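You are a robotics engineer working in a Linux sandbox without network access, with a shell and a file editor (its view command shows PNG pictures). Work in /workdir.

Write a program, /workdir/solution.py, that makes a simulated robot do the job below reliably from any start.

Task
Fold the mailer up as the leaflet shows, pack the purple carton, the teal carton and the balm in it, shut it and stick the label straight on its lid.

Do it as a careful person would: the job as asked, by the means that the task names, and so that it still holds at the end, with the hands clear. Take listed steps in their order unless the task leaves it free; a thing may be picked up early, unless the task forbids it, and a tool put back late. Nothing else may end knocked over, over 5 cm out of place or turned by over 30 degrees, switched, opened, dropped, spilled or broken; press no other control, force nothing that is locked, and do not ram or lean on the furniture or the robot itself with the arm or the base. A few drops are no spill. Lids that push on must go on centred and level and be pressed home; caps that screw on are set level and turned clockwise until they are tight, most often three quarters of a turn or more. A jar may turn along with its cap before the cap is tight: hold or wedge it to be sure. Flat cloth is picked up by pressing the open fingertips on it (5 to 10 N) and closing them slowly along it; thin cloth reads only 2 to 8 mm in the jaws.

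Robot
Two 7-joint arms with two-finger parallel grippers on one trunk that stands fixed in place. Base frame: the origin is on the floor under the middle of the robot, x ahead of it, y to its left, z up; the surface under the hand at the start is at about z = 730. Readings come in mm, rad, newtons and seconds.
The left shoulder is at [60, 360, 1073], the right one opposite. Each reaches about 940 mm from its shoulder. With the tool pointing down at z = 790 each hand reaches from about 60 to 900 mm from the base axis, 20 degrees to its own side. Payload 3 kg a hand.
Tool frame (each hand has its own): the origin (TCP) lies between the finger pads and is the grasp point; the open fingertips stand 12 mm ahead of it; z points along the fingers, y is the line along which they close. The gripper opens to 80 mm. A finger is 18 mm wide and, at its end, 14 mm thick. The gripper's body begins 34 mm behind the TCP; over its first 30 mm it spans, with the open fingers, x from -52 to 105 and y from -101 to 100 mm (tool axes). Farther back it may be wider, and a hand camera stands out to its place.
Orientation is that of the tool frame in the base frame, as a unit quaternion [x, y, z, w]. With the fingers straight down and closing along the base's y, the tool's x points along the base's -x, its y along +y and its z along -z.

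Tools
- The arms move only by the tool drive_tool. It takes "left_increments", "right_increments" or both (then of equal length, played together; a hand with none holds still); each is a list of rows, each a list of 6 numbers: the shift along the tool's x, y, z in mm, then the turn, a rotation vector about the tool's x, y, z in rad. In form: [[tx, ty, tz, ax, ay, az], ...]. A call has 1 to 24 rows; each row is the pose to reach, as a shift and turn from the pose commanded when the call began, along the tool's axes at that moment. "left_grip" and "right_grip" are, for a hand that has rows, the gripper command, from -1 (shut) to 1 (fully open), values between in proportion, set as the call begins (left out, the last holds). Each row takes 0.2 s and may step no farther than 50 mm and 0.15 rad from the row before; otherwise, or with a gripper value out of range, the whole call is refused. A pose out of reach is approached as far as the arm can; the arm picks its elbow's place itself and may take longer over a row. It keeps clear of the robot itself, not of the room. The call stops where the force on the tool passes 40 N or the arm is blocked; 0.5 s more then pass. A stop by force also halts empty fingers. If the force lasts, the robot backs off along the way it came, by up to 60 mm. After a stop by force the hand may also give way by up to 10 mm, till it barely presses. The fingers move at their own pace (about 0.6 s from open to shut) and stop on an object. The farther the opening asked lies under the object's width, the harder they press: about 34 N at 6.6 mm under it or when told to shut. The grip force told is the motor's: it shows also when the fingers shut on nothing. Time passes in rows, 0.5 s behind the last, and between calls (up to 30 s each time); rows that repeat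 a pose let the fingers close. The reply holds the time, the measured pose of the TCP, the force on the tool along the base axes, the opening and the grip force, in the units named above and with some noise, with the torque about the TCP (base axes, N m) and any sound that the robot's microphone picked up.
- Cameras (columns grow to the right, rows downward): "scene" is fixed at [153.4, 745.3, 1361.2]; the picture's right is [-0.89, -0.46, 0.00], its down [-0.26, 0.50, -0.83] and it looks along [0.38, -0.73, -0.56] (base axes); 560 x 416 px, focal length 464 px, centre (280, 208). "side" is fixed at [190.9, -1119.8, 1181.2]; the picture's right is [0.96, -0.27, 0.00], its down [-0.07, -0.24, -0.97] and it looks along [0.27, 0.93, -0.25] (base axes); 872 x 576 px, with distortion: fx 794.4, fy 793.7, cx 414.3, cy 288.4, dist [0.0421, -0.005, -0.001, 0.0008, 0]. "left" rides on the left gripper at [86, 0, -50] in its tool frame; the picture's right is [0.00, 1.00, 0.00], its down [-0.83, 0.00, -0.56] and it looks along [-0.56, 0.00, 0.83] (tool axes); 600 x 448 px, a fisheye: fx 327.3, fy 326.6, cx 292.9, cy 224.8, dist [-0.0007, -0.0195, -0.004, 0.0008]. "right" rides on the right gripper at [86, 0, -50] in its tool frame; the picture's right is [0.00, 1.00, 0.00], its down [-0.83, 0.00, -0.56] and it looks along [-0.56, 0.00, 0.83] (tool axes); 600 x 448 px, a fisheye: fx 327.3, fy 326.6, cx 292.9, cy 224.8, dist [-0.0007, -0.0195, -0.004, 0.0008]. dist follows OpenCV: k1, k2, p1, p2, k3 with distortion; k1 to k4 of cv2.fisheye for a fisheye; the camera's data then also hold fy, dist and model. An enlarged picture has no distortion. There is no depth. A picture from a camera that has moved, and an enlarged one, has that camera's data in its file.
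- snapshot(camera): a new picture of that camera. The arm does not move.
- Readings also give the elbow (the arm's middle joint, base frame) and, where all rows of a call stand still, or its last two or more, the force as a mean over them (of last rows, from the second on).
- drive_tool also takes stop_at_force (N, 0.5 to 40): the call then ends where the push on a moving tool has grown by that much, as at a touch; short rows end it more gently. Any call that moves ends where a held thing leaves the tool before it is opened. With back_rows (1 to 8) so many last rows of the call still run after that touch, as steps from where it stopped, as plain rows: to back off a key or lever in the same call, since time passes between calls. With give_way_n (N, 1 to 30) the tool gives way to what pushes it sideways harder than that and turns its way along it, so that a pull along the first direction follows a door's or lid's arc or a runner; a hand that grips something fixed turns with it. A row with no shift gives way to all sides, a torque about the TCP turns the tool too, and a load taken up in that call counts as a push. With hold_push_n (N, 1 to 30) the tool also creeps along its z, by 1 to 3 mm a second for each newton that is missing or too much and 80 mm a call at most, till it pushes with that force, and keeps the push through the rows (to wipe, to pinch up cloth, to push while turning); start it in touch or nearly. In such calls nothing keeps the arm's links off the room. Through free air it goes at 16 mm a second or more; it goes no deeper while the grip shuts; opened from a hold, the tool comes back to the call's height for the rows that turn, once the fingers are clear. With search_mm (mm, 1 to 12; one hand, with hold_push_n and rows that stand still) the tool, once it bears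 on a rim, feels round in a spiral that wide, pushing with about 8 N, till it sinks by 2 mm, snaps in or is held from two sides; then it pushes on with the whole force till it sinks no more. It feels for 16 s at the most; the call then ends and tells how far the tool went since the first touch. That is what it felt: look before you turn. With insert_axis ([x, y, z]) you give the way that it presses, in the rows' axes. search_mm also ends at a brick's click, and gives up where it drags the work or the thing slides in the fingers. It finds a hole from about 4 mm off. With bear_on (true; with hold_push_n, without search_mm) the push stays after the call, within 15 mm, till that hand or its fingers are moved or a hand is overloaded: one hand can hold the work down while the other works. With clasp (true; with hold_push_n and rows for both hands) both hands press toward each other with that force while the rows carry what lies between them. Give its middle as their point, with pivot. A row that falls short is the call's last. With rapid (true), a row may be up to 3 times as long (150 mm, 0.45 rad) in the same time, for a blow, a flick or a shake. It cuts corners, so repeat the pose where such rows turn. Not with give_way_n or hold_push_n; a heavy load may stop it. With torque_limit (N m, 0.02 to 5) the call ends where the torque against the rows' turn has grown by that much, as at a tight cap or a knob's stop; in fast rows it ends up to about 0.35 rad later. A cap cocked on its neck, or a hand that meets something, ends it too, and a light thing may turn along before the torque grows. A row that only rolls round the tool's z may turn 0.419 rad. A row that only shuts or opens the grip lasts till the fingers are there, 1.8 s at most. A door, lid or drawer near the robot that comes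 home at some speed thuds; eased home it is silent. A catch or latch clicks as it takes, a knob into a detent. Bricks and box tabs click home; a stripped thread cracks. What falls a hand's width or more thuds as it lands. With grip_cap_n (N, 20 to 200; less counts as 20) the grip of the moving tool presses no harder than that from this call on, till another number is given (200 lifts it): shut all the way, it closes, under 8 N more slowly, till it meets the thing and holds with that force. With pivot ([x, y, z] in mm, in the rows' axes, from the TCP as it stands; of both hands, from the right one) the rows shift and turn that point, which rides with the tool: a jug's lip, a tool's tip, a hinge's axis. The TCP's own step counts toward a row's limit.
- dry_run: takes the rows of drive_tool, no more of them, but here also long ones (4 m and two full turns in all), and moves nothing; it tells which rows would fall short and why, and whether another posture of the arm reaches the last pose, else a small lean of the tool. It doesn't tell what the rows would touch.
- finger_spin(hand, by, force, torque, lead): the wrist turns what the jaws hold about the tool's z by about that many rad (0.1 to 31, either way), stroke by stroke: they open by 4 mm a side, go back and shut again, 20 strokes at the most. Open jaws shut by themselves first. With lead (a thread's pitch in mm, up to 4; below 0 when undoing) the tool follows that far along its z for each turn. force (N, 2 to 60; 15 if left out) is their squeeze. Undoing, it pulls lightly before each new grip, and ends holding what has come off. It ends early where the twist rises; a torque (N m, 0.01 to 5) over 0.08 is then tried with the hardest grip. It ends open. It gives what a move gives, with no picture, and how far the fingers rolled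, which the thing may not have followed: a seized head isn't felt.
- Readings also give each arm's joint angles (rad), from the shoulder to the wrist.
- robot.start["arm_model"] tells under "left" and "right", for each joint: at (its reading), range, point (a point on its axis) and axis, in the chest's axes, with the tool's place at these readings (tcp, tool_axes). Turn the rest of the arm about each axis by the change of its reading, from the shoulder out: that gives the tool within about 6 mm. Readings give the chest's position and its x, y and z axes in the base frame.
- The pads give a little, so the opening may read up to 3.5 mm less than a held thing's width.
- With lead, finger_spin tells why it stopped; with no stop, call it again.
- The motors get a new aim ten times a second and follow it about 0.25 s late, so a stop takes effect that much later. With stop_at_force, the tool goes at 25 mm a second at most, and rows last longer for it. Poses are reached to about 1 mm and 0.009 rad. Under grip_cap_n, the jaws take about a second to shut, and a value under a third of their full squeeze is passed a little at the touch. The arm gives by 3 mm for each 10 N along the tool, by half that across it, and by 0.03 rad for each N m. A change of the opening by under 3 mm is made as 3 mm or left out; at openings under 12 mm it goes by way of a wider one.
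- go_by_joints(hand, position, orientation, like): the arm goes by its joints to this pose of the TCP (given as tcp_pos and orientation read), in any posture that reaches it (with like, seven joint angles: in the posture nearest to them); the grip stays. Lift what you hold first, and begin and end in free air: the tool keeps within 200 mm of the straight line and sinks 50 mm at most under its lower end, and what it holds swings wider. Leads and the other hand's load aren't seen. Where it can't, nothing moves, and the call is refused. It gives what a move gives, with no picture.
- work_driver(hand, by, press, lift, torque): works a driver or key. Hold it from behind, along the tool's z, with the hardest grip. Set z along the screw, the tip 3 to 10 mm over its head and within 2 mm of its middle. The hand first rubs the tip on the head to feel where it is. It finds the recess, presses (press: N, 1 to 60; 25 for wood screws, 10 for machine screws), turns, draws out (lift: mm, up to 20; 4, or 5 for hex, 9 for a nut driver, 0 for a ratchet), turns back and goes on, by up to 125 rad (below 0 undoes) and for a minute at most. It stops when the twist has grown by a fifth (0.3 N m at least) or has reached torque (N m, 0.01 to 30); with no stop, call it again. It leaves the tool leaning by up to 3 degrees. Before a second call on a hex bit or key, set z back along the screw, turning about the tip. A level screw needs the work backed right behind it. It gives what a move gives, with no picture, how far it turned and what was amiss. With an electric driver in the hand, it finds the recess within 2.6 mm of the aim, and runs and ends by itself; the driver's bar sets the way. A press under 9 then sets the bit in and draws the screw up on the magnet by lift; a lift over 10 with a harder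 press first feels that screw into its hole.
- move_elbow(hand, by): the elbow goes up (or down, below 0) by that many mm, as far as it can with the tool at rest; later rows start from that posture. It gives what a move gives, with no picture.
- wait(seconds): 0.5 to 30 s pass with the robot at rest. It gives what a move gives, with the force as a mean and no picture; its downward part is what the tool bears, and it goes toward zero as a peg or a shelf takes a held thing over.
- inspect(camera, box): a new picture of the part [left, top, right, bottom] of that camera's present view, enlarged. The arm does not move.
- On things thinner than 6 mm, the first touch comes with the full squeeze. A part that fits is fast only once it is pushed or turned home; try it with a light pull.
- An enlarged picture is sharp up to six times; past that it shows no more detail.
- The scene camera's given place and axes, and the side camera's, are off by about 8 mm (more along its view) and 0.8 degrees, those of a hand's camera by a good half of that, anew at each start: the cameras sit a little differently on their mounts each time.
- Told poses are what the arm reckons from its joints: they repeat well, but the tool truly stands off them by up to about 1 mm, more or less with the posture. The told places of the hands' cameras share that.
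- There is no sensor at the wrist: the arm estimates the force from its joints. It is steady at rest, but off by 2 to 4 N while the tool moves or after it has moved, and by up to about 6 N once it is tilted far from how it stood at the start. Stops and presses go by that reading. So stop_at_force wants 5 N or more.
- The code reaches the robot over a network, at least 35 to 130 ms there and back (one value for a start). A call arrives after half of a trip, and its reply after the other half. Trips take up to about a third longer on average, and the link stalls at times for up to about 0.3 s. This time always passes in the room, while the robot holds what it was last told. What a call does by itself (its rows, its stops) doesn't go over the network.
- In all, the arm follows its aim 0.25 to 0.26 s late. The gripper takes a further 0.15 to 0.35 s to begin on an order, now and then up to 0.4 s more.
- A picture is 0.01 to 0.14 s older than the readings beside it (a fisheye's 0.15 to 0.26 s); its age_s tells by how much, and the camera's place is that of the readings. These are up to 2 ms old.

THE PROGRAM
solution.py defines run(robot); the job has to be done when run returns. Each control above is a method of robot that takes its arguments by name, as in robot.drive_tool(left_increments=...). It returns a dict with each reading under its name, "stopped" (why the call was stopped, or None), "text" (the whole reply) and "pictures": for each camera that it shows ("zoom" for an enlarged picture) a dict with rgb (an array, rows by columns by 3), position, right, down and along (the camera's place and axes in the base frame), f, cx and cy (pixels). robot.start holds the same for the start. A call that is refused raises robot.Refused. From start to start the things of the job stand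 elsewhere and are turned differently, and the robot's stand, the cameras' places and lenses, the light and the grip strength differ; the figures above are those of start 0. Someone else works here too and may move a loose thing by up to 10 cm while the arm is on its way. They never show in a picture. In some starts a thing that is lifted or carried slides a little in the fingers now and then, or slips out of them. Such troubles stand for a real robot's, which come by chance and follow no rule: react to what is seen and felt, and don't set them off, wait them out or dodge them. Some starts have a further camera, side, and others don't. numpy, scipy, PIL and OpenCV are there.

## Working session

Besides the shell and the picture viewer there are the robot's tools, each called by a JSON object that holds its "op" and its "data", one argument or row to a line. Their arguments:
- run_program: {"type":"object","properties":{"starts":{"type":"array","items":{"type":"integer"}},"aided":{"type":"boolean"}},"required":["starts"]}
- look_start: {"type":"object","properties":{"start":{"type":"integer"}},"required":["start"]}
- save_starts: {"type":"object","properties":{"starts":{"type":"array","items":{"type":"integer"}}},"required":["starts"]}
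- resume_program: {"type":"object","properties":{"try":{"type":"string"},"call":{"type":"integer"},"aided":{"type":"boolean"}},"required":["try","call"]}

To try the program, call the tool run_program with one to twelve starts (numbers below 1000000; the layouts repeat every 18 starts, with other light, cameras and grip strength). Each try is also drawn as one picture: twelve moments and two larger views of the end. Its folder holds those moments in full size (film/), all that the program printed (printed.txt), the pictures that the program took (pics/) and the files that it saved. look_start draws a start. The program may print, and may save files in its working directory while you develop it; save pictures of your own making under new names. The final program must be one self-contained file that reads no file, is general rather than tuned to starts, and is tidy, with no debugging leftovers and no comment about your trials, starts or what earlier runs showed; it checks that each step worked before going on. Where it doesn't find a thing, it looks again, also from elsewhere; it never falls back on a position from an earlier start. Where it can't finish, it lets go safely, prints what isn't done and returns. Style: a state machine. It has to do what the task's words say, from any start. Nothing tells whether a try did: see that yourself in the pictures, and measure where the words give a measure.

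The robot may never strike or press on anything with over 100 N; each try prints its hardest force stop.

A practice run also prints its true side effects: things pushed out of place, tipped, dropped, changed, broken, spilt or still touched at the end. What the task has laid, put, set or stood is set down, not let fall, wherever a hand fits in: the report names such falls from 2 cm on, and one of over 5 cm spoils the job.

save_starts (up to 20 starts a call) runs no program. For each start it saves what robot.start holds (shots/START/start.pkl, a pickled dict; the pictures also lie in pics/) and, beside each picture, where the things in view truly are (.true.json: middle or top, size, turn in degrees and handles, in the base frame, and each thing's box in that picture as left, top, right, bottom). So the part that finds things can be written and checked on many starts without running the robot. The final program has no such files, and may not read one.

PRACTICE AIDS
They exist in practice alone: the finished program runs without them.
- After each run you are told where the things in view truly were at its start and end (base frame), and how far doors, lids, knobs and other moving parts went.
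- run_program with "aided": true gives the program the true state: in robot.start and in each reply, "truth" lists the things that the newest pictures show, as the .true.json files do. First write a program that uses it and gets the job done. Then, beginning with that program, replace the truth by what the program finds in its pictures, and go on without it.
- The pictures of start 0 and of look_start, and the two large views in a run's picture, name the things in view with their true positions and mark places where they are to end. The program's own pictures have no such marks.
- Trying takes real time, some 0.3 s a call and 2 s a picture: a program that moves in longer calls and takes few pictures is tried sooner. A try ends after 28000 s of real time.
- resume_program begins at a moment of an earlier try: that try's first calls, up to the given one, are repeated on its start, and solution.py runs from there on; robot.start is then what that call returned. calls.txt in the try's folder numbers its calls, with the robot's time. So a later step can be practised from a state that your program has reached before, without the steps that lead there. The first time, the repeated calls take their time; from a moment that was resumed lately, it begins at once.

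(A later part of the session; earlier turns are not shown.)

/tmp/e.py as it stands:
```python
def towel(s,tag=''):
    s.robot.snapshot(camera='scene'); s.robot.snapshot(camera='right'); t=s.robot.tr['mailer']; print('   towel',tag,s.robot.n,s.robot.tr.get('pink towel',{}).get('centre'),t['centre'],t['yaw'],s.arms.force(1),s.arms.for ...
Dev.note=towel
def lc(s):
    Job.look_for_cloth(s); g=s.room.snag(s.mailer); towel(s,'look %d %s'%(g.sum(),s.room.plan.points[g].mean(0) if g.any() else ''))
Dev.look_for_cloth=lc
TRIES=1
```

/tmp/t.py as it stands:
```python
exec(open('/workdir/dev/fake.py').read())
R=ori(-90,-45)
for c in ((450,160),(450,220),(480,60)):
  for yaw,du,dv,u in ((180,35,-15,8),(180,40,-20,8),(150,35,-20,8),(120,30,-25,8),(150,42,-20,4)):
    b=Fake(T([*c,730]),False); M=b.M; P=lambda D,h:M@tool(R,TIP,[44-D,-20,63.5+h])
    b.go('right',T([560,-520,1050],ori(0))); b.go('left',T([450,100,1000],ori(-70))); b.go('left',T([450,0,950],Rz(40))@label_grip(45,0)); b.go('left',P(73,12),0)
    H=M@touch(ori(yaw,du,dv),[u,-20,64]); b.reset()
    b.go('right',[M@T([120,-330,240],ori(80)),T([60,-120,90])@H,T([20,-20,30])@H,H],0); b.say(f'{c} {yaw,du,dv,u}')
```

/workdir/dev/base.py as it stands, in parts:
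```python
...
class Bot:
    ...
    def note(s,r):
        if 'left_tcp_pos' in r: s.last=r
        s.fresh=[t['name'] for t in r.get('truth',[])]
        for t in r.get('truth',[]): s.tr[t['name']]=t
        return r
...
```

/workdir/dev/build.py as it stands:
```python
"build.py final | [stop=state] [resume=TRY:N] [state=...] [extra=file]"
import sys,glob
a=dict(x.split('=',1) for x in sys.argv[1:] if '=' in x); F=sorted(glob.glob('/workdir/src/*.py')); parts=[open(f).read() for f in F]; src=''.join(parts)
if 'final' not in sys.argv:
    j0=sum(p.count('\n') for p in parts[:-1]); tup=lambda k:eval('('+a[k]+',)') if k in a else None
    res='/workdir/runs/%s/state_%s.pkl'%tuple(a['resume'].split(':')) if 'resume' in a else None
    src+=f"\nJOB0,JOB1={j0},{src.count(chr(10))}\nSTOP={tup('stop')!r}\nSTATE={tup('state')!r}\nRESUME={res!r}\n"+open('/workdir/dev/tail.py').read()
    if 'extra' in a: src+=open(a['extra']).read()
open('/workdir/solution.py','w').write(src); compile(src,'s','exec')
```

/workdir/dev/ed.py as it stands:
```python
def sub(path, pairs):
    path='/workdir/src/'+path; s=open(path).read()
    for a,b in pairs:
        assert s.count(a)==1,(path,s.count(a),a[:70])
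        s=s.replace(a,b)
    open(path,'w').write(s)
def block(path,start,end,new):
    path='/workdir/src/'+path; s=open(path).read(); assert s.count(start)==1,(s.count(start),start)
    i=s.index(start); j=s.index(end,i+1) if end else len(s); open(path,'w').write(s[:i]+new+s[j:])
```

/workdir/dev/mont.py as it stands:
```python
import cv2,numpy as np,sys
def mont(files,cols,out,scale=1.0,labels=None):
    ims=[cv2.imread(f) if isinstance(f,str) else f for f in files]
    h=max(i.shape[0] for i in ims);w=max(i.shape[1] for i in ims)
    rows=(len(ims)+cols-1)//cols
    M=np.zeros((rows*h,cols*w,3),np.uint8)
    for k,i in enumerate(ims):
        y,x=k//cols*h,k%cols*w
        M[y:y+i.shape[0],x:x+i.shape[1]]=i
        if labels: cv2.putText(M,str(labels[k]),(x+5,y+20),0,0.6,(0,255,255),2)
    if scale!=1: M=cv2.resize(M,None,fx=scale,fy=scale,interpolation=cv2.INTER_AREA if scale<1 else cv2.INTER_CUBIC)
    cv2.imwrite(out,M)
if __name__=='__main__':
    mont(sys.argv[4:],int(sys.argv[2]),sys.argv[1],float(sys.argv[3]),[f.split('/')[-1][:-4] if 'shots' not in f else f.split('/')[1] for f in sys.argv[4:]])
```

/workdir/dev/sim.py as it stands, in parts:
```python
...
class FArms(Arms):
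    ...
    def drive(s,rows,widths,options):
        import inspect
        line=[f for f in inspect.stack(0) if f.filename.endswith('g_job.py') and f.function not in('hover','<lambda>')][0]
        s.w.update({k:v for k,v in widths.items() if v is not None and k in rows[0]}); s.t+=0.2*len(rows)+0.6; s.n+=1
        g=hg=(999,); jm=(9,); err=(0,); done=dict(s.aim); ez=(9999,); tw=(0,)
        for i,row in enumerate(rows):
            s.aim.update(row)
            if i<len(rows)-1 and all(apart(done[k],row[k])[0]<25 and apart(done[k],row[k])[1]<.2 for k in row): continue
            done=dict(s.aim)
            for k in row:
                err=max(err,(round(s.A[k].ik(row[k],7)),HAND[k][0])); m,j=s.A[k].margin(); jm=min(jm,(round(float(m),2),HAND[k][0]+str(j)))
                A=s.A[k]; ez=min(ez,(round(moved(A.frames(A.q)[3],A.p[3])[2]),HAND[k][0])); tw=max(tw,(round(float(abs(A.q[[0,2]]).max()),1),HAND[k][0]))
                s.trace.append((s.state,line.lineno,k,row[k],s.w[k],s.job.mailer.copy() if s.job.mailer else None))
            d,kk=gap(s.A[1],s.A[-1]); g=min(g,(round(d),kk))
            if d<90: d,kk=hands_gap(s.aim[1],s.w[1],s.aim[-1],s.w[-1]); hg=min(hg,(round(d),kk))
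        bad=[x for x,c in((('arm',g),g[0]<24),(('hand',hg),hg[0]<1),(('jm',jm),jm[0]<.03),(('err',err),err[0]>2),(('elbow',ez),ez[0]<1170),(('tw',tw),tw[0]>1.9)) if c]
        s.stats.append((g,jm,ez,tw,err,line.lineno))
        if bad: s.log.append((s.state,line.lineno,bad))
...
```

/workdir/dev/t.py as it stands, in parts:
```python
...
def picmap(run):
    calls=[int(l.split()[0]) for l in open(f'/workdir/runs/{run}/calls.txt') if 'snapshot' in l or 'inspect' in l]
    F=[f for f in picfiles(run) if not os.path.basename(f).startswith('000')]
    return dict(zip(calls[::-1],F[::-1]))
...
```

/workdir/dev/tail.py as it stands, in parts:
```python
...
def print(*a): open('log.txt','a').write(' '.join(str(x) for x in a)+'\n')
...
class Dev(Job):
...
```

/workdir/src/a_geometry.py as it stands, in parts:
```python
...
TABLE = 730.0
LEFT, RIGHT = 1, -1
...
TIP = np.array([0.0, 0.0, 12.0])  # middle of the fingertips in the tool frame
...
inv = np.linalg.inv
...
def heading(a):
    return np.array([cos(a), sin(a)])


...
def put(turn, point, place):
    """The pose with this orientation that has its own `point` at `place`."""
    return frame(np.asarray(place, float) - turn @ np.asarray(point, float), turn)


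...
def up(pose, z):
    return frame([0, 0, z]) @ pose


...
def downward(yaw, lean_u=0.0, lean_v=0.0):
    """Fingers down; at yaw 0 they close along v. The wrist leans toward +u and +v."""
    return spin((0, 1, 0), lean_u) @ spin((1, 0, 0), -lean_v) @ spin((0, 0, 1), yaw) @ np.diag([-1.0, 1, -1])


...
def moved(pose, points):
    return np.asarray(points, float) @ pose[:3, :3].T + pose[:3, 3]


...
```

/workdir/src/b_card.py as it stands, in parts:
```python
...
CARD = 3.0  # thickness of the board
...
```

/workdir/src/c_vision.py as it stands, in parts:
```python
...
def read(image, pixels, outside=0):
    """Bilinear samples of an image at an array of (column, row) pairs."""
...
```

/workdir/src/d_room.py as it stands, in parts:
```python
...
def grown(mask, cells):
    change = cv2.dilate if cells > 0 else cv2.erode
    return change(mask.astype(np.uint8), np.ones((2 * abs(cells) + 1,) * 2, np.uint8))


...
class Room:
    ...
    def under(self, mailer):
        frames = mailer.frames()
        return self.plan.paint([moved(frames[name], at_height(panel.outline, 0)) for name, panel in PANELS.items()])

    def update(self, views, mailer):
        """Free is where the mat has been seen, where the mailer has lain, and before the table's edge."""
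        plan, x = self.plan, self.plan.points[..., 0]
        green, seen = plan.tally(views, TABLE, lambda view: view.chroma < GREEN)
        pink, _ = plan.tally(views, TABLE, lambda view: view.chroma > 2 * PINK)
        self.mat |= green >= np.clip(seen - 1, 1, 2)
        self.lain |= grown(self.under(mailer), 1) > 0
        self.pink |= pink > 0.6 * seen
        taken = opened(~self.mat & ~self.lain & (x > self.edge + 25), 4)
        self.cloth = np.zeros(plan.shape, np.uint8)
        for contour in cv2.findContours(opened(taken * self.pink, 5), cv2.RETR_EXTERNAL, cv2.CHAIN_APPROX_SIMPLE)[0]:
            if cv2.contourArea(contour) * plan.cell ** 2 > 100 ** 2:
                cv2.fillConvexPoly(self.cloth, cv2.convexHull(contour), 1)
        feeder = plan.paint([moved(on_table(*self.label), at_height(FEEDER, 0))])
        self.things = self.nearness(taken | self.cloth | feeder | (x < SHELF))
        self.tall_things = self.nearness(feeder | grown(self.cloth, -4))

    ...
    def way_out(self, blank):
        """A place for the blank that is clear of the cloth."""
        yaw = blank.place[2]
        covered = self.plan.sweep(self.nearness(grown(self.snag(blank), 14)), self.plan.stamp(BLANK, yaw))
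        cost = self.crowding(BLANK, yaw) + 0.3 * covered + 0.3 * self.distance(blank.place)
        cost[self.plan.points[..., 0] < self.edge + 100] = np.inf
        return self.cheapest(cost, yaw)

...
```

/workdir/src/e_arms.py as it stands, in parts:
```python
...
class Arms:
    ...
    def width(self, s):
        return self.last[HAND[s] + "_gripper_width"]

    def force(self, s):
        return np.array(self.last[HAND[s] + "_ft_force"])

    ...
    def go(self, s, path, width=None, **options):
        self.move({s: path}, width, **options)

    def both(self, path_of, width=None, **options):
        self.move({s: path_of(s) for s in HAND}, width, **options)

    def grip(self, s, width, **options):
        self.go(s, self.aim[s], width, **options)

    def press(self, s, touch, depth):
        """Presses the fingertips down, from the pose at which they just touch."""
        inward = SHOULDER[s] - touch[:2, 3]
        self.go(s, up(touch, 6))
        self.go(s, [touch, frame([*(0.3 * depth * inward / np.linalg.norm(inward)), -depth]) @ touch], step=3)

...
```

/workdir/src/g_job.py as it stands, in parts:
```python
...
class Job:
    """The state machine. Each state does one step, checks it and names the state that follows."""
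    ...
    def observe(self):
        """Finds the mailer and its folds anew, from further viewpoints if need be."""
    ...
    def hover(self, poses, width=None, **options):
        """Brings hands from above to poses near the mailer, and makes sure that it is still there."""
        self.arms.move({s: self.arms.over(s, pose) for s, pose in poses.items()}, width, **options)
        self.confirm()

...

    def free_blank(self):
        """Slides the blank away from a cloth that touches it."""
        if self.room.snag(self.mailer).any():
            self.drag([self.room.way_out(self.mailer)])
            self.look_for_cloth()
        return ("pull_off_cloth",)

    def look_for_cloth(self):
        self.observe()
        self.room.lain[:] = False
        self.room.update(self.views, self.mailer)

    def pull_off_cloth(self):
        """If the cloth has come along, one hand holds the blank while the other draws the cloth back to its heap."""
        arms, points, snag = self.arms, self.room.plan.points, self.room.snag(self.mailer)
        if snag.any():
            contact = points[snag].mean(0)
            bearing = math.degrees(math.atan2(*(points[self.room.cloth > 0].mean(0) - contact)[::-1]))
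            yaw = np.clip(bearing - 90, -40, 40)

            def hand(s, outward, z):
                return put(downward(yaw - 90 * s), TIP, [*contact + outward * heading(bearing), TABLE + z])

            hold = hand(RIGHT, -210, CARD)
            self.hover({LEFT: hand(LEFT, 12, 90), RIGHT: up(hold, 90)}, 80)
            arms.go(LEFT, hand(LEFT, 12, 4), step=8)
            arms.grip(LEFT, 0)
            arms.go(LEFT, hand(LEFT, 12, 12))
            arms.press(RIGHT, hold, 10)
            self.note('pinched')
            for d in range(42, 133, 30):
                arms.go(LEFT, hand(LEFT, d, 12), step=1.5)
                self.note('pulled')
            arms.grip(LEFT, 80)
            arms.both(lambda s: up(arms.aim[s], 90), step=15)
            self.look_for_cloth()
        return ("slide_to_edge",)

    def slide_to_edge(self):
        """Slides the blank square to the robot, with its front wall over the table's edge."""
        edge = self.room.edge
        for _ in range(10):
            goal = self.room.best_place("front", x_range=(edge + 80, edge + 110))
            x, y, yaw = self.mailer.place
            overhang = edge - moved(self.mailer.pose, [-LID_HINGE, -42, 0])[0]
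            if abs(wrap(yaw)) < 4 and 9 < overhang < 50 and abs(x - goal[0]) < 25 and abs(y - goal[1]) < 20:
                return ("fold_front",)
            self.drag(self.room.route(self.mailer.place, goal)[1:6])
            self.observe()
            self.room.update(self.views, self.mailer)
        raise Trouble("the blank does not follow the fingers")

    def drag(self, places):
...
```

{"op": "run_program", "data": {
  "starts": [4,11],
  "aided": true
}}

```text
start 4: the program ran to its end; ended at 83 s after 70 calls; force stops 2, the hardest at 40 N; side effects: none; picture: runs/087_start4/film.png
truly, at the start (base frame, mm): mailer middle [452.0, 220.0, 732.0], turned 18.0 degrees; purple carton middle [682.0, -126.0, 749.0], turned -138.0 degrees; mailer inside top [450.0, 223.0, 733.0], turned 18.0 degrees; teal carton middle [646.0, -82.0, 749.0], turned -140.0 degrees; balm middle [610.0, -39.0, 747.0], turned -143.0 degrees; label middle [395.0, -142.0, 805.0], turned -112.0 degrees; label feeder middle [430.0, -157.0, 767.0], turned -112.0 degrees; swatch stick middle [524.0, -318.0, 748.0], turned 89.0 degrees; swatch stick middle [558.0, -318.0, 748.0], turned 90.0 degrees; swatch stick middle [592.0, -318.0, 748.0], turned 91.0 degrees; mailer back wall middle [423.0, 308.0, 732.0], turned to 0.7 degrees (shut 90.0, open 0.0); goods board middle [646.0, -82.0, 733.0], turned -140.0 degrees; swatch stick middle [629.0, -318.0, 748.0], turned 89.0 degrees; mailer right outer wall middle [575.0, 259.0, 732.0], turned to -0.3 degrees (shut 90.0, open 0.0); mailer front wall middle [480.0, 131.0, 732.0], turned to -0.0 degrees (shut 90.0, open 0.0); stick rest middle [610.0, -320.0, 737.0], turned -90.0 degrees
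truly, at the end (base frame, mm): mailer middle [453.0, 178.0, 732.0], turned 19.0 degrees; purple carton middle [682.0, -126.0, 749.0], turned -138.0 degrees; mailer inside top [452.0, 182.0, 733.0], turned 19.0 degrees; teal carton middle [646.0, -82.0, 749.0], turned -140.0 degrees; balm middle [610.0, -39.0, 747.0], turned -143.0 degrees; label middle [393.0, -151.0, 805.0], turned -110.0 degrees; label feeder middle [429.0, -164.0, 767.0], turned -110.0 degrees; mailer lid middle [393.0, 352.0, 734.0], turned to 1.7 degrees (shut 90.0, open 0.0); mailer right lid wing middle [497.0, 389.0, 734.0], turned to 1.4 degrees (shut 90.0, open 0.0); mailer back wall middle [423.0, 266.0, 732.0], turned to 0.0 degrees (shut 90.0, open 0.0); mailer right back ear middle [539.0, 305.0, 732.0], turned to 0.1 degrees (shut 90.0, open 0.0); mailer tuck flap middle [365.0, 435.0, 736.0], turned to -0.4 degrees (shut 90.0, open 0.0); mailer left front ear middle [368.0, 51.0, 732.0], turned to 1.2 degrees (shut 90.0, open 0.0); mailer front wall middle [484.0, 90.0, 732.0], turned to -0.0 degrees (shut 90.0, open 0.0); mailer left lid wing middle [289.0, 317.0, 733.0], turned to 0.2 degrees (shut 90.0, open 0.0); mailer right outer wall middle [576.0, 220.0, 732.0], turned to -0.3 degrees (shut 90.0, open 0.0)
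truly, parts that move: mailer back wall turns from 90 (shut) to 0 (open) degrees: 0.7 at the start, -0.1 to 0.7 on the way, 0 at the end; mailer right outer wall turns from 90 (shut) to 0 (open) degrees: -0.3 at the start, -0.3 to -0.3 on the way, -0.3 at the end; mailer front wall turns from 90 (shut) to 0 (open) degrees: -0 at the start, -0 to -0 on the way, -0 at the end; mailer left back ear turns from 90 (shut) to 0 (open) degrees: 0 at the start, 0 to 1.7 on the way, 0.2 at the end; mailer lid turns from 90 (shut) to 0 (open) degrees: 1.2 at the start, 0.1 to 1.7 on the way, 1.7 at the end; mailer left outer wall turns from 90 (shut) to 0 (open) degrees: 0.2 at the start, 0.1 to 1.2 on the way, 0.4 at the end; mailer left lid wing turns from 90 (shut) to 0 (open) degrees: -0 at the start, -0 to 1 on the way, 0.2 at the end; mailer left wall top turns from 90 (shut) to 0 (open) degrees: -0 at the start, -0 to 0.1 on the way, 0 at the end

start 11: the program ran to its end; ended at 89 s after 76 calls; force stops 4, the hardest at 48 N; side effects: none; picture: runs/087_start11/film.png
truly, at the start (base frame, mm): mailer middle [455.0, 212.0, 732.0], turned -98.0 degrees; purple carton middle [692.0, -166.0, 749.0], turned -89.0 degrees; mailer inside top [459.0, 212.0, 733.0], turned -98.0 degrees; teal carton middle [635.0, -164.0, 749.0], turned -91.0 degrees; balm middle [579.0, -163.0, 747.0], turned -94.0 degrees; label middle [354.0, -224.0, 805.0], turned -71.0 degrees; label feeder middle [389.0, -211.0, 767.0], turned -71.0 degrees; swatch stick middle [524.0, -368.0, 748.0], turned 89.0 degrees; swatch stick middle [558.0, -368.0, 748.0], turned 90.0 degrees; swatch stick middle [592.0, -368.0, 748.0], turned 91.0 degrees; goods board middle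 [635.0, -164.0, 733.0], turned -91.0 degrees; swatch stick middle [629.0, -368.0, 748.0], turned 89.0 degrees; stick rest middle [610.0, -370.0, 737.0], turned -90.0 degrees; swatch stick middle [663.0, -368.0, 748.0], turned 90.0 degrees; mailer back wall middle [547.0, 200.0, 732.0], turned to -0.2 degrees (shut 90.0, open 0.0); swatch stick middle [697.0, -368.0, 748.0], turned 91.0 degrees
truly, at the end (base frame, mm): mailer middle [435.0, 202.0, 732.0], turned -106.0 degrees; purple carton middle [692.0, -166.0, 749.0], turned -89.0 degrees; mailer inside top [439.0, 201.0, 733.0], turned -106.0 degrees; teal carton middle [635.0, -164.0, 749.0], turned -91.0 degrees; balm middle [579.0, -163.0, 747.0], turned -94.0 degrees; label middle [354.0, -224.0, 805.0], turned -71.0 degrees; mailer left outer wall middle [471.0, 327.0, 733.0], turned to 2.6 degrees (shut 90.0, open 0.0); mailer left wall top middle [481.0, 360.0, 735.0], turned to 0.6 degrees (shut 90.0, open 0.0); label feeder middle [389.0, -211.0, 767.0], turned -71.0 degrees; mailer left inner wall middle [491.0, 393.0, 737.0], turned to 0.4 degrees (shut 90.0, open 0.0); mailer left front ear middle [381.0, 345.0, 732.0], turned to 1.1 degrees (shut 90.0, open 0.0); mailer right inner wall middle [379.0, 11.0, 732.0], turned to -0.0 degrees (shut 90.0, open 0.0); mailer left back ear middle [557.0, 294.0, 732.0], turned to 0.1 degrees (shut 90.0, open 0.0); mailer right wall top middle [389.0, 43.0, 732.0], turned to -0.0 degrees (shut 90.0, open 0.0); mailer right back ear middle [489.0, 59.0, 732.0], turned to 0.2 degrees (shut 90.0, open 0.0); mailer front wall middle [346.0, 228.0, 732.0], turned to 0.0 degrees (shut 90.0, open 0.0)
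truly, parts that move: mailer back wall turns from 90 (shut) to 0 (open) degrees: -0.2 at the start, -0.7 to 0 on the way, -0 at the end; mailer front wall turns from 90 (shut) to 0 (open) degrees: 0 at the start, 0 to 0.5 on the way, 0 at the end; mailer left front ear turns from 90 (shut) to 0 (open) degrees: -0 at the start, -0 to 1.2 on the way, 1.1 at the end; mailer left outer wall turns from 90 (shut) to 0 (open) degrees: 1.4 at the start, -0 to 2.7 on the way, 2.6 at the end; mailer right inner wall turns from 90 (shut) to 0 (open) degrees: 0.1 at the start, -0 to 0.1 on the way, -0 at the end; mailer left wall top turns from 90 (shut) to 0 (open) degrees: 1.5 at the start, 0.3 to 4.2 on the way, 0.6 at the end; mailer left inner wall turns from 90 (shut) to 0 (open) degrees: 1.3 at the start, -0 to 2.9 on the way, 0.4 at the end; mailer right wall top turns from 90 (shut) to 0 (open) degrees: 0.1 at the start, -0 to 0.1 on the way, -0 at the end
```

```bash
cd /workdir && cat runs/087_start4/log.txt runs/087_start11/log.txt | cut -c1-150
```

```text
[0 0s/0] survey
   edge 247.1 label [395.3 -142.2 -22.2] blank [451.8 217.9 107.9] [452.0, 220.0, 732.0] 108.0 [-1.2 -0.5 2.7 0.2 0.3 0.4] [2.2 0.6 -2.5 0.1 0.5 0.5]
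[16 14s/20] free_blank
   see 29 [432.1 109.7 108.6] s0.90 d0.3 err[0.1 -1.3 -0.4]
   towel look 80 [407.1 405.9] 31 [506.0, 489.0, 746.0] [432.0, 111.0, 732.0] 19.0 [1.8 -1.4 2.1] [0.2 -0.8 0.3] 80.0
[31 32s/64] pull_off_cloth
   towel pinched 42 [502.0, 490.0, 746.0] [426.0, 122.0, 734.0] 22.0 [-0.4 -2.0 -2.5] [0.2 0.3 19.6] 8.6
   towel pulled 45 [506.0, 495.0, 746.0] [426.0, 122.0, 733.0] 22.0 [-1.6 -3.6 -1.0] [0.4 0.6 19.1] 8.6
   towel pulled 48 [513.0, 504.0, 746.0] [434.0, 134.0, 734.0] 21.0 [-6.3 -10.0 -0.8] [7.0 8.1 16.1] 8.6
   ! 49 pull_off_cloth 226 stopped in row 11 (right hand): the force on the tool passed its limit at 40 N (the readings are from after the stop); the 
   towel pulled 54 [524.0, 517.0, 746.0] [445.0, 157.0, 733.0] 21.0 [-10.0 -12.0 0.4] [6.2 5.0 16.9] 8.6
   ! 55 pull_off_cloth 226 stopped in row 12 (right hand): the force on the tool passed its limit at 40 N (the readings are from after the stop); the 
   towel pulled 60 [542.0, 536.0, 747.0] [454.0, 180.0, 732.0] 19.0 [-1.2 -3.1 -0.3] [2.7 3.5 18.6] 8.6
   see 66 [453.1 176.0 109.1] s0.98 d0.3 err[0.1 -2.0 0.1]
   towel look 168 [400.1 467.2] 68 [542.0, 536.0, 747.0] [453.0, 178.0, 732.0] 19.0 [-0.8 0.6 0.8] [-0.9 0.4 -0.9] 80.0
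   towel [] [[542.0, 536.0, 747.0]]
END [70 82s/375]
[0 0s/0] survey
   edge 246.0 label [354.0 -220.0 18.5] blank [454.3 212.5 -7.6] [455.0, 212.0, 732.0] -8.0 [-1.0 1.5 6.3 -0.1 0.6 0.6] [3.1 -2.1 -5.1 0.5 -0.2 -0.4]
[16 15s/20] free_blank
   see 29 [404.8 131.6 -8.4] s0.87 d0.3 err[-1.2 0.6 -0.4]
   towel look 46 [480.7 355.4] 31 [494.0, 440.0, 747.0] [406.0, 131.0, 732.0] -98.0 [-2.4 0.1 1.4] [-0.9 1.8 0.4] 79.9
[31 34s/66] pull_off_cloth
   towel pinched 42 [509.0, 435.0, 746.0] [416.0, 123.0, 731.0] -103.0 [-0.2 1.2 3.1] [-0.4 1.5 17.8] 4.7
   towel pulled 45 [510.0, 438.0, 745.0] [416.0, 123.0, 731.0] -103.0 [-6.3 -8.9 5.8] [-0.2 2.0 17.6] 4.3
   ! 46 pull_off_cloth 226 stopped in row 19 (right hand): the force on the tool passed its limit at 44 N (the readings are from after the stop); the 
   towel pulled 51 [517.0, 449.0, 745.0] [422.0, 150.0, 731.0] -105.0 [-2.3 -4.0 5.0] [0.9 -1.8 18.9] 4.3
   ! 52 pull_off_cloth 226 stopped in row 17 (right hand): the force on the tool passed its limit at 48 N (the readings are from after the stop); the 
   towel pulled 57 [524.0, 468.0, 745.0] [428.0, 173.0, 731.0] -106.0 [-3.2 -5.9 5.3] [1.6 0.3 19.8] 4.3
   ! 58 pull_off_cloth 226 stopped in row 6 (right hand): the force on the tool passed its limit at 40 N (the readings are from after the stop); the c
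   ! 61 pull_off_cloth 226 stopped in row 9 (right hand): the force on the tool passed its limit at 40 N (the readings are from after the stop); the c
   towel pulled 66 [535.0, 493.0, 744.0] [436.0, 202.0, 731.0] -106.0 [-3.4 -5.4 5.0] [2.5 1.1 17.9] 4.3
   see 72 [433.7 201.8 -16.3] s0.93 d0.3 err[-1.3 -0.2 -0.3]
   towel look 71 [474.8 431.5] 74 [535.0, 493.0, 744.0] [435.0, 202.0, 732.0] -106.0 [-1.7 0.3 0.0] [-0.7 1.8 -1.0] 79.9
   towel [] [[535.0, 493.0, 744.0]]
END [76 88s/422]
```

```bash
cd /workdir && cat > /tmp/z.py <<'EOF'
exec(open('/workdir/dev/t.py').read())
ims=[];L=[]
for run,n,box in (('087_start4',30,(40,180,330,393)),('087_start4',28,(130,0,530,294)),('087_start4',67,(40,180,330,393)),('087_start11',30,(70,180,360,393)),('087_start11',28,(130,0,530,294)),('087_start11',71,(130,0,530,294))):
    im=cv2.imread(picmap(run)[n] if n in picmap(run) else picmap(run)[n+1])[box[1]:box[3],box[0]:box[2]]
    ims.append(cv2.resize(im,(640,470),interpolation=cv2.INTER_CUBIC));L.append(f'{run} {n}')
mont(ims,3,'v/a.png',1,L)
EOF
python /tmp/z.py
```

```text
(no output)
```

View /workdir/v/a.png

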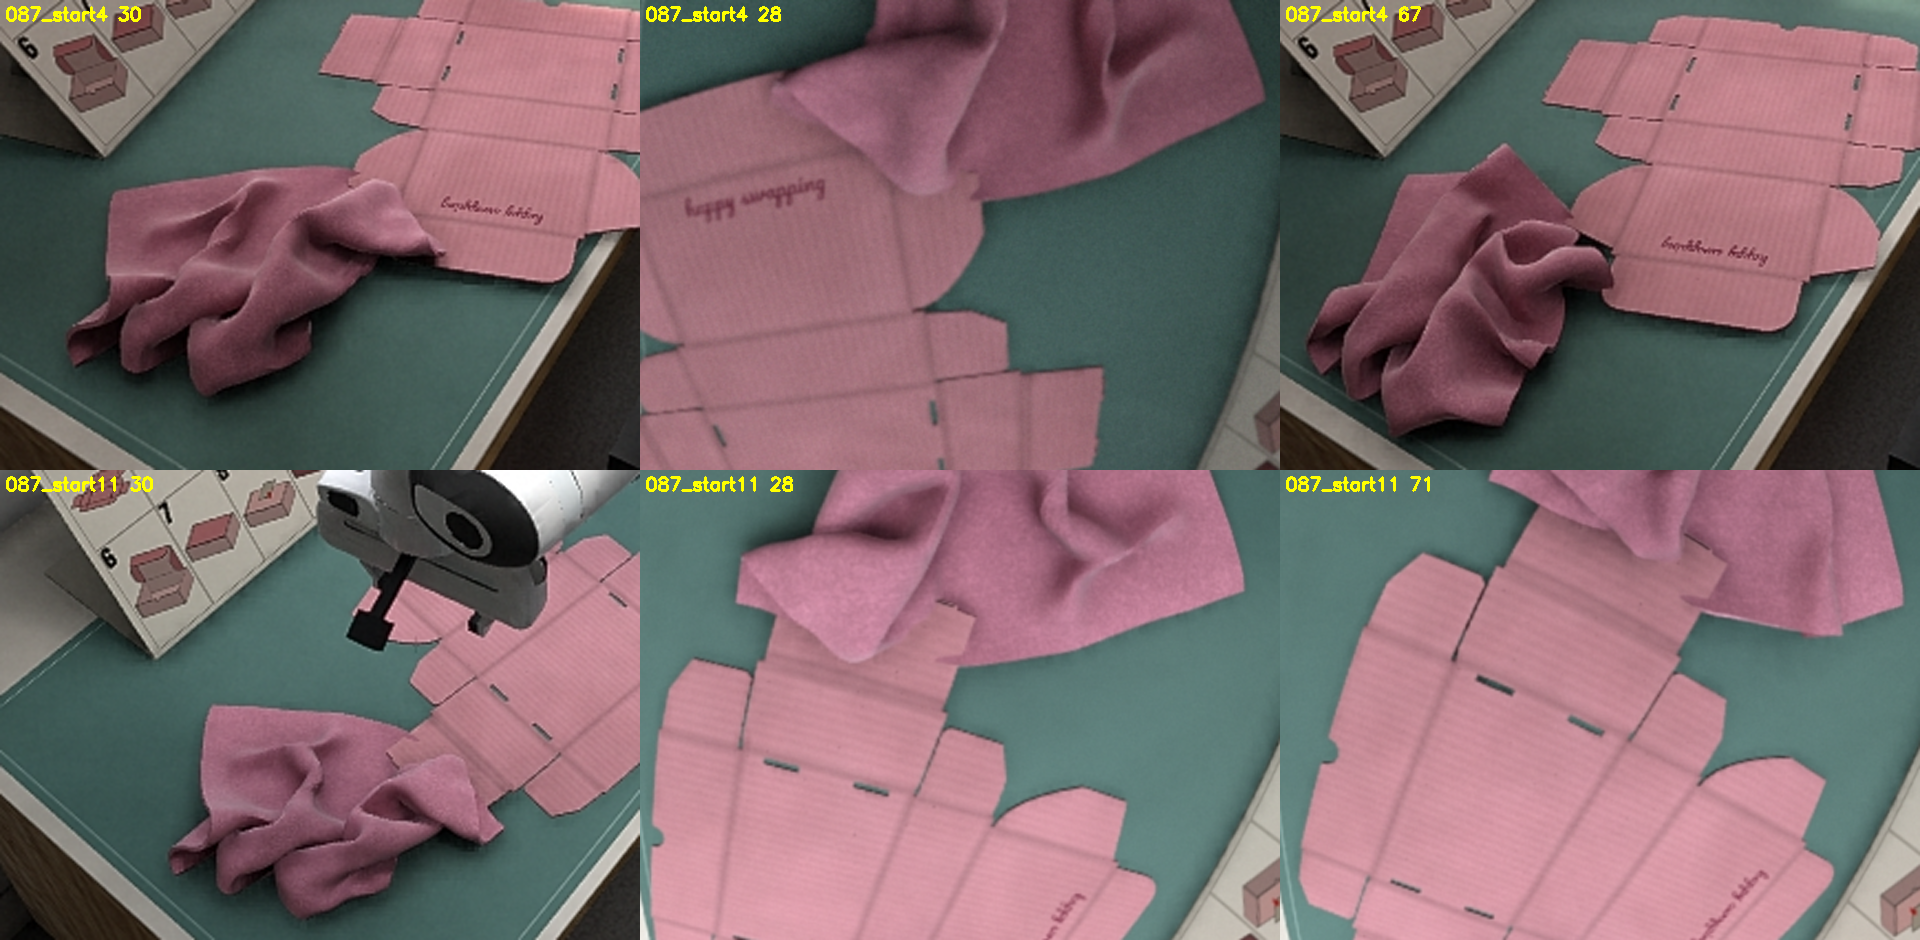

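```bash
cd /workdir && cp /tmp/e.py /tmp/e0.py && cat >> /tmp/e.py <<'EOF'
def exp(self):
    arms, points, snag = self.arms, self.room.plan.points, self.room.snag(self.mailer)
    contact = points[snag].mean(0)
    bearing = math.degrees(math.atan2(*(points[self.room.cloth > 0].mean(0) - contact)[::-1]))
    yaw = np.clip(bearing - 90, -40, 40); print(contact,bearing,moved(inv(self.mailer.pose),[*contact,0]))
    def hand(s, outward, z, side=0, turn=0):
        return put(downward(yaw - 90 * s+turn), TIP, [*contact + outward * heading(bearing)+side*heading(bearing+90), TABLE + z])
    hold = hand(RIGHT, -210, CARD)
    self.hover({LEFT: hand(LEFT, 35, 90), RIGHT: up(hold, 90)}, 80)
    arms.go(LEFT, hand(LEFT, 35, 3), step=8)
    arms.grip(LEFT, 0)
    arms.go(LEFT, hand(LEFT, 35, 12))
    arms.press(RIGHT, hold, 15)
    self.note('pinched'); d=35
    for i in range(26):
        pull=-arms.force(LEFT)[:2]@heading(bearing)
        d+=np.clip((19-pull)/2,-3,9)
        k=(1,-1)[i%2]
        arms.go(LEFT, [hand(LEFT,d,24,8*k,15*k),hand(LEFT,d,10)], step=3,turn=0.06)
        print(i,'%.0f'%d,arms.force(LEFT),arms.force(RIGHT),arms.width(LEFT))
        if d>150: break
    self.note('pulled')
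    arms.grip(LEFT, 80)
    arms.both(lambda s: up(arms.aim[s], 90), step=15)
    self.look_for_cloth()
Dev.exp=exp
EOF
python dev/build.py resume=087_start11:31 state="'exp'" extra=/tmp/e.py && echo ok
```

```text
ok
```

{"op": "resume_program", "data": {
  "try": "087_start11",
  "call": 31,
  "aided": true
}}

```text
start 11: the program ran to its end; ended at 112 s after 42 calls; force stops 1, the hardest at 54 N; side effects: none; picture: runs/088_start11/film.png
truly, at the start (base frame, mm): mailer middle [455.0, 212.0, 732.0], turned -98.0 degrees; purple carton middle [692.0, -166.0, 749.0], turned -89.0 degrees; mailer inside top [459.0, 212.0, 733.0], turned -98.0 degrees; teal carton middle [635.0, -164.0, 749.0], turned -91.0 degrees; balm middle [579.0, -163.0, 747.0], turned -94.0 degrees; label middle [354.0, -224.0, 805.0], turned -71.0 degrees; label feeder middle [389.0, -211.0, 767.0], turned -71.0 degrees; swatch stick middle [524.0, -368.0, 748.0], turned 89.0 degrees; swatch stick middle [558.0, -368.0, 748.0], turned 90.0 degrees; swatch stick middle [592.0, -368.0, 748.0], turned 91.0 degrees; goods board middle [635.0, -164.0, 733.0], turned -91.0 degrees; swatch stick middle [629.0, -368.0, 748.0], turned 89.0 degrees; stick rest middle [610.0, -370.0, 737.0], turned -90.0 degrees; swatch stick middle [663.0, -368.0, 748.0], turned 90.0 degrees; mailer back wall middle [547.0, 200.0, 732.0], turned to -0.2 degrees (shut 90.0, open 0.0); swatch stick middle [697.0, -368.0, 748.0], turned 91.0 degrees
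truly, at the end (base frame, mm): mailer middle [421.0, 162.0, 732.0], turned -103.0 degrees; purple carton middle [692.0, -166.0, 749.0], turned -89.0 degrees; mailer inside top [425.0, 162.0, 733.0], turned -103.0 degrees; teal carton middle [635.0, -164.0, 749.0], turned -91.0 degrees; balm middle [579.0, -163.0, 747.0], turned -94.0 degrees; label middle [354.0, -224.0, 805.0], turned -71.0 degrees; mailer left inner wall middle [464.0, 357.0, 737.0], turned to 0.3 degrees (shut 90.0, open 0.0); mailer left wall top middle [457.0, 323.0, 735.0], turned to 0.5 degrees (shut 90.0, open 0.0); mailer left outer wall middle [449.0, 289.0, 733.0], turned to 2.9 degrees (shut 90.0, open 0.0); label feeder middle [389.0, -211.0, 767.0], turned -71.0 degrees; mailer right inner wall middle [378.0, -32.0, 732.0], turned to -0.0 degrees (shut 90.0, open 0.0); mailer left front ear middle [358.0, 302.0, 732.0], turned to 0.5 degrees (shut 90.0, open 0.0); mailer right wall top middle [385.0, 2.0, 732.0], turned to -0.0 degrees (shut 90.0, open 0.0); mailer right back ear middle [484.0, 23.0, 732.0], turned to 0.1 degrees (shut 90.0, open 0.0); mailer left back ear middle [537.0, 262.0, 732.0], turned to 0.0 degrees (shut 90.0, open 0.0); mailer right outer wall middle [393.0, 36.0, 732.0], turned to 0.5 degrees (shut 90.0, open 0.0)
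truly, parts that move: mailer back wall turns from 90 (shut) to 0 (open) degrees: -0.2 at the start, -0.2 to 0 on the way, 0 at the end; mailer front wall turns from 90 (shut) to 0 (open) degrees: 0 at the start, 0 to 0.1 on the way, 0 at the end; mailer left front ear turns from 90 (shut) to 0 (open) degrees: -0 at the start, -0 to 0.5 on the way, 0.5 at the end; mailer left outer wall turns from 90 (shut) to 0 (open) degrees: 1.4 at the start, -0 to 3.1 on the way, 2.9 at the end; mailer right inner wall turns from 90 (shut) to 0 (open) degrees: 0.1 at the start, -0 to 0.1 on the way, -0 at the end; mailer left wall top turns from 90 (shut) to 0 (open) degrees: 1.5 at the start, 0.5 to 4.2 on the way, 0.5 at the end; mailer left inner wall turns from 90 (shut) to 0 (open) degrees: 1.3 at the start, 0.3 to 2.9 on the way, 0.3 at the end; mailer right wall top turns from 90 (shut) to 0 (open) degrees: 0.1 at the start, -0 to 0.1 on the way, -0 at the end
```

```bash
cd /workdir && cat runs/088_start11/log.txt | cut -c1-130
```

```text
[31 35s/59] exp
[480.7 355.4] 69.26547464409275 [42.4 232.5 -730.0]
   towel pinched 42 [508.0, 438.0, 746.0] [415.0, 130.0, 731.0] -102.0 [0.6 1.4 2.8] [-1.5 -1.9 27.8] 3.2
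0 44 [-2.4 -2.0 4.8] [-0.9 -1.2 27.0] 2.9
1 52 [-1.1 -0.6 3.8] [-1.3 -1.8 27.8] 2.5
2 61 [-2.7 -2.6 5.9] [-1.6 -2.0 28.4] 2.5
3 69 [-0.1 -1.1 4.4] [-1.4 -1.2 27.3] 2.5
4 78 [-2.4 -2.6 4.0] [-1.4 -1.6 27.8] 2.5
5 86 [-0.4 -1.4 3.4] [-1.1 -1.4 27.4] 2.5
6 95 [-3.6 -1.3 3.6] [-1.8 -2.5 29.3] 2.5
7 103 [-2.0 -8.5 4.3] [-1.2 -0.4 27.0] 2.5
   ! 51  0 stopped in row 5 (right hand): the force on the tool passed its limit at 54 N (the readings are from after the stop); t
8 108 [-3.3 -1.4 4.4] [1.6 -0.6 27.0] 2.5
9 116 [-1.9 -2.5 5.1] [1.8 0.1 26.5] 2.5
10 124 [-4.6 -3.3 5.5] [1.0 2.1 26.2] 2.5
11 131 [-3.0 -8.9 6.4] [1.2 2.1 25.8] 2.5
12 136 [-4.1 -6.4 4.6] [0.3 -0.2 26.8] 2.5
13 142 [-3.8 -12.4 6.5] [0.2 0.1 26.8] 2.5
14 145 [-3.2 -1.7 6.8] [2.1 2.4 26.9] 0.0
15 153 [1.0 -1.0 6.4] [2.1 2.0 27.2] 0.0
   towel pulled 63 [516.0, 466.0, 744.0] [423.0, 165.0, 731.0] -102.0 [1.0 -1.0 6.4] [2.1 2.0 27.2] 0.0
   see 69 [420.0 162.7 -12.6] s0.94 d0.3 err[-1.0 0.7 0.4]
   towel look 5 [477.0 398.0] 71 [516.0, 466.0, 744.0] [421.0, 162.0, 732.0] -103.0 [-1.7 -1.5 -0.2] [-0.8 1.8 -1.1] 79.9
   towel [[494.0, 440.0, 747.0]] [[516.0, 466.0, 744.0]]
END [73 111s/491]
```

```bash
cd /workdir && cat > /tmp/p.py <<'EOF'
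exec(open('dev/ed.py').read())
block('g_job.py','    def free_blank(self):','    def slide_to_edge(self):','''    def free_blank(self):
        """Slides the blank away from a cloth that touches it."""
        if self.room.snag(self.mailer).any():
            self.drag([self.room.way_out(self.mailer)])
            self.look_for_cloth()
        return ("pull_off_cloth",) if self.room.snag(self.mailer).any() else ("slide_to_edge",)

    def look_for_cloth(self):
        self.observe()
        self.room.lain[:] = False
        self.room.update(self.views, self.mailer)

    def pull_off_cloth(self):
        """The cloth has come along: one hand holds the blank while the other draws the cloth back to its heap."""
        arms, points, snag = self.arms, self.room.plan.points, self.room.snag(self.mailer)
        if snag.any():
            contact = points[snag].mean(0)
            bearing = math.degrees(math.atan2(*(points[self.room.cloth > 0].mean(0) - contact)[::-1]))
            yaw = np.clip(bearing - 90, -40, 40)

            def hand(s, outward, z):
                return put(downward(yaw - 90 * s), TIP, [*contact + outward * heading(bearing), TABLE + z])

            hold = hand(RIGHT, -210, CARD)
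            self.hover({LEFT: hand(LEFT, 12, 90), RIGHT: up(hold, 90)}, 80)
            arms.go(LEFT, hand(LEFT, 12, 4), step=8)
            arms.grip(LEFT, 0)
            arms.go(LEFT, hand(LEFT, 12, 12))
            arms.press(RIGHT, hold, 13)
            arms.go(LEFT, hand(LEFT, 125, 12), step=1.5, retries=4)
            arms.grip(LEFT, 80)
            arms.both(lambda s: up(arms.aim[s], 90), step=15)
            self.look_for_cloth()
        return ("free_blank",)

''')
sub('d_room.py',[('''        self.lain |= grown(self.under(mailer), 1) > 0
        self.pink |= pink > 0.6 * seen
''','''        covered = grown(self.under(mailer), 1) > 0
        self.lain |= covered
        self.pink = np.where(seen > 0, (pink > 0.6 * seen) & ~covered, self.pink)
''')])
EOF
python /tmp/p.py; cat >> dev/tail.py <<'EOF'
def _lc(s):
    Job.look_for_cloth(s); g=s.room.snag(s.mailer); s.robot.snapshot(camera='scene'); print('   cloth',s.robot.n,g.sum(),s.robot.tr.get('pink towel',{}).get('centre'))
Dev.look_for_cloth=_lc
EOF
python dev/build.py && grep -c "pull_off" solution.py
```

```text
2
```

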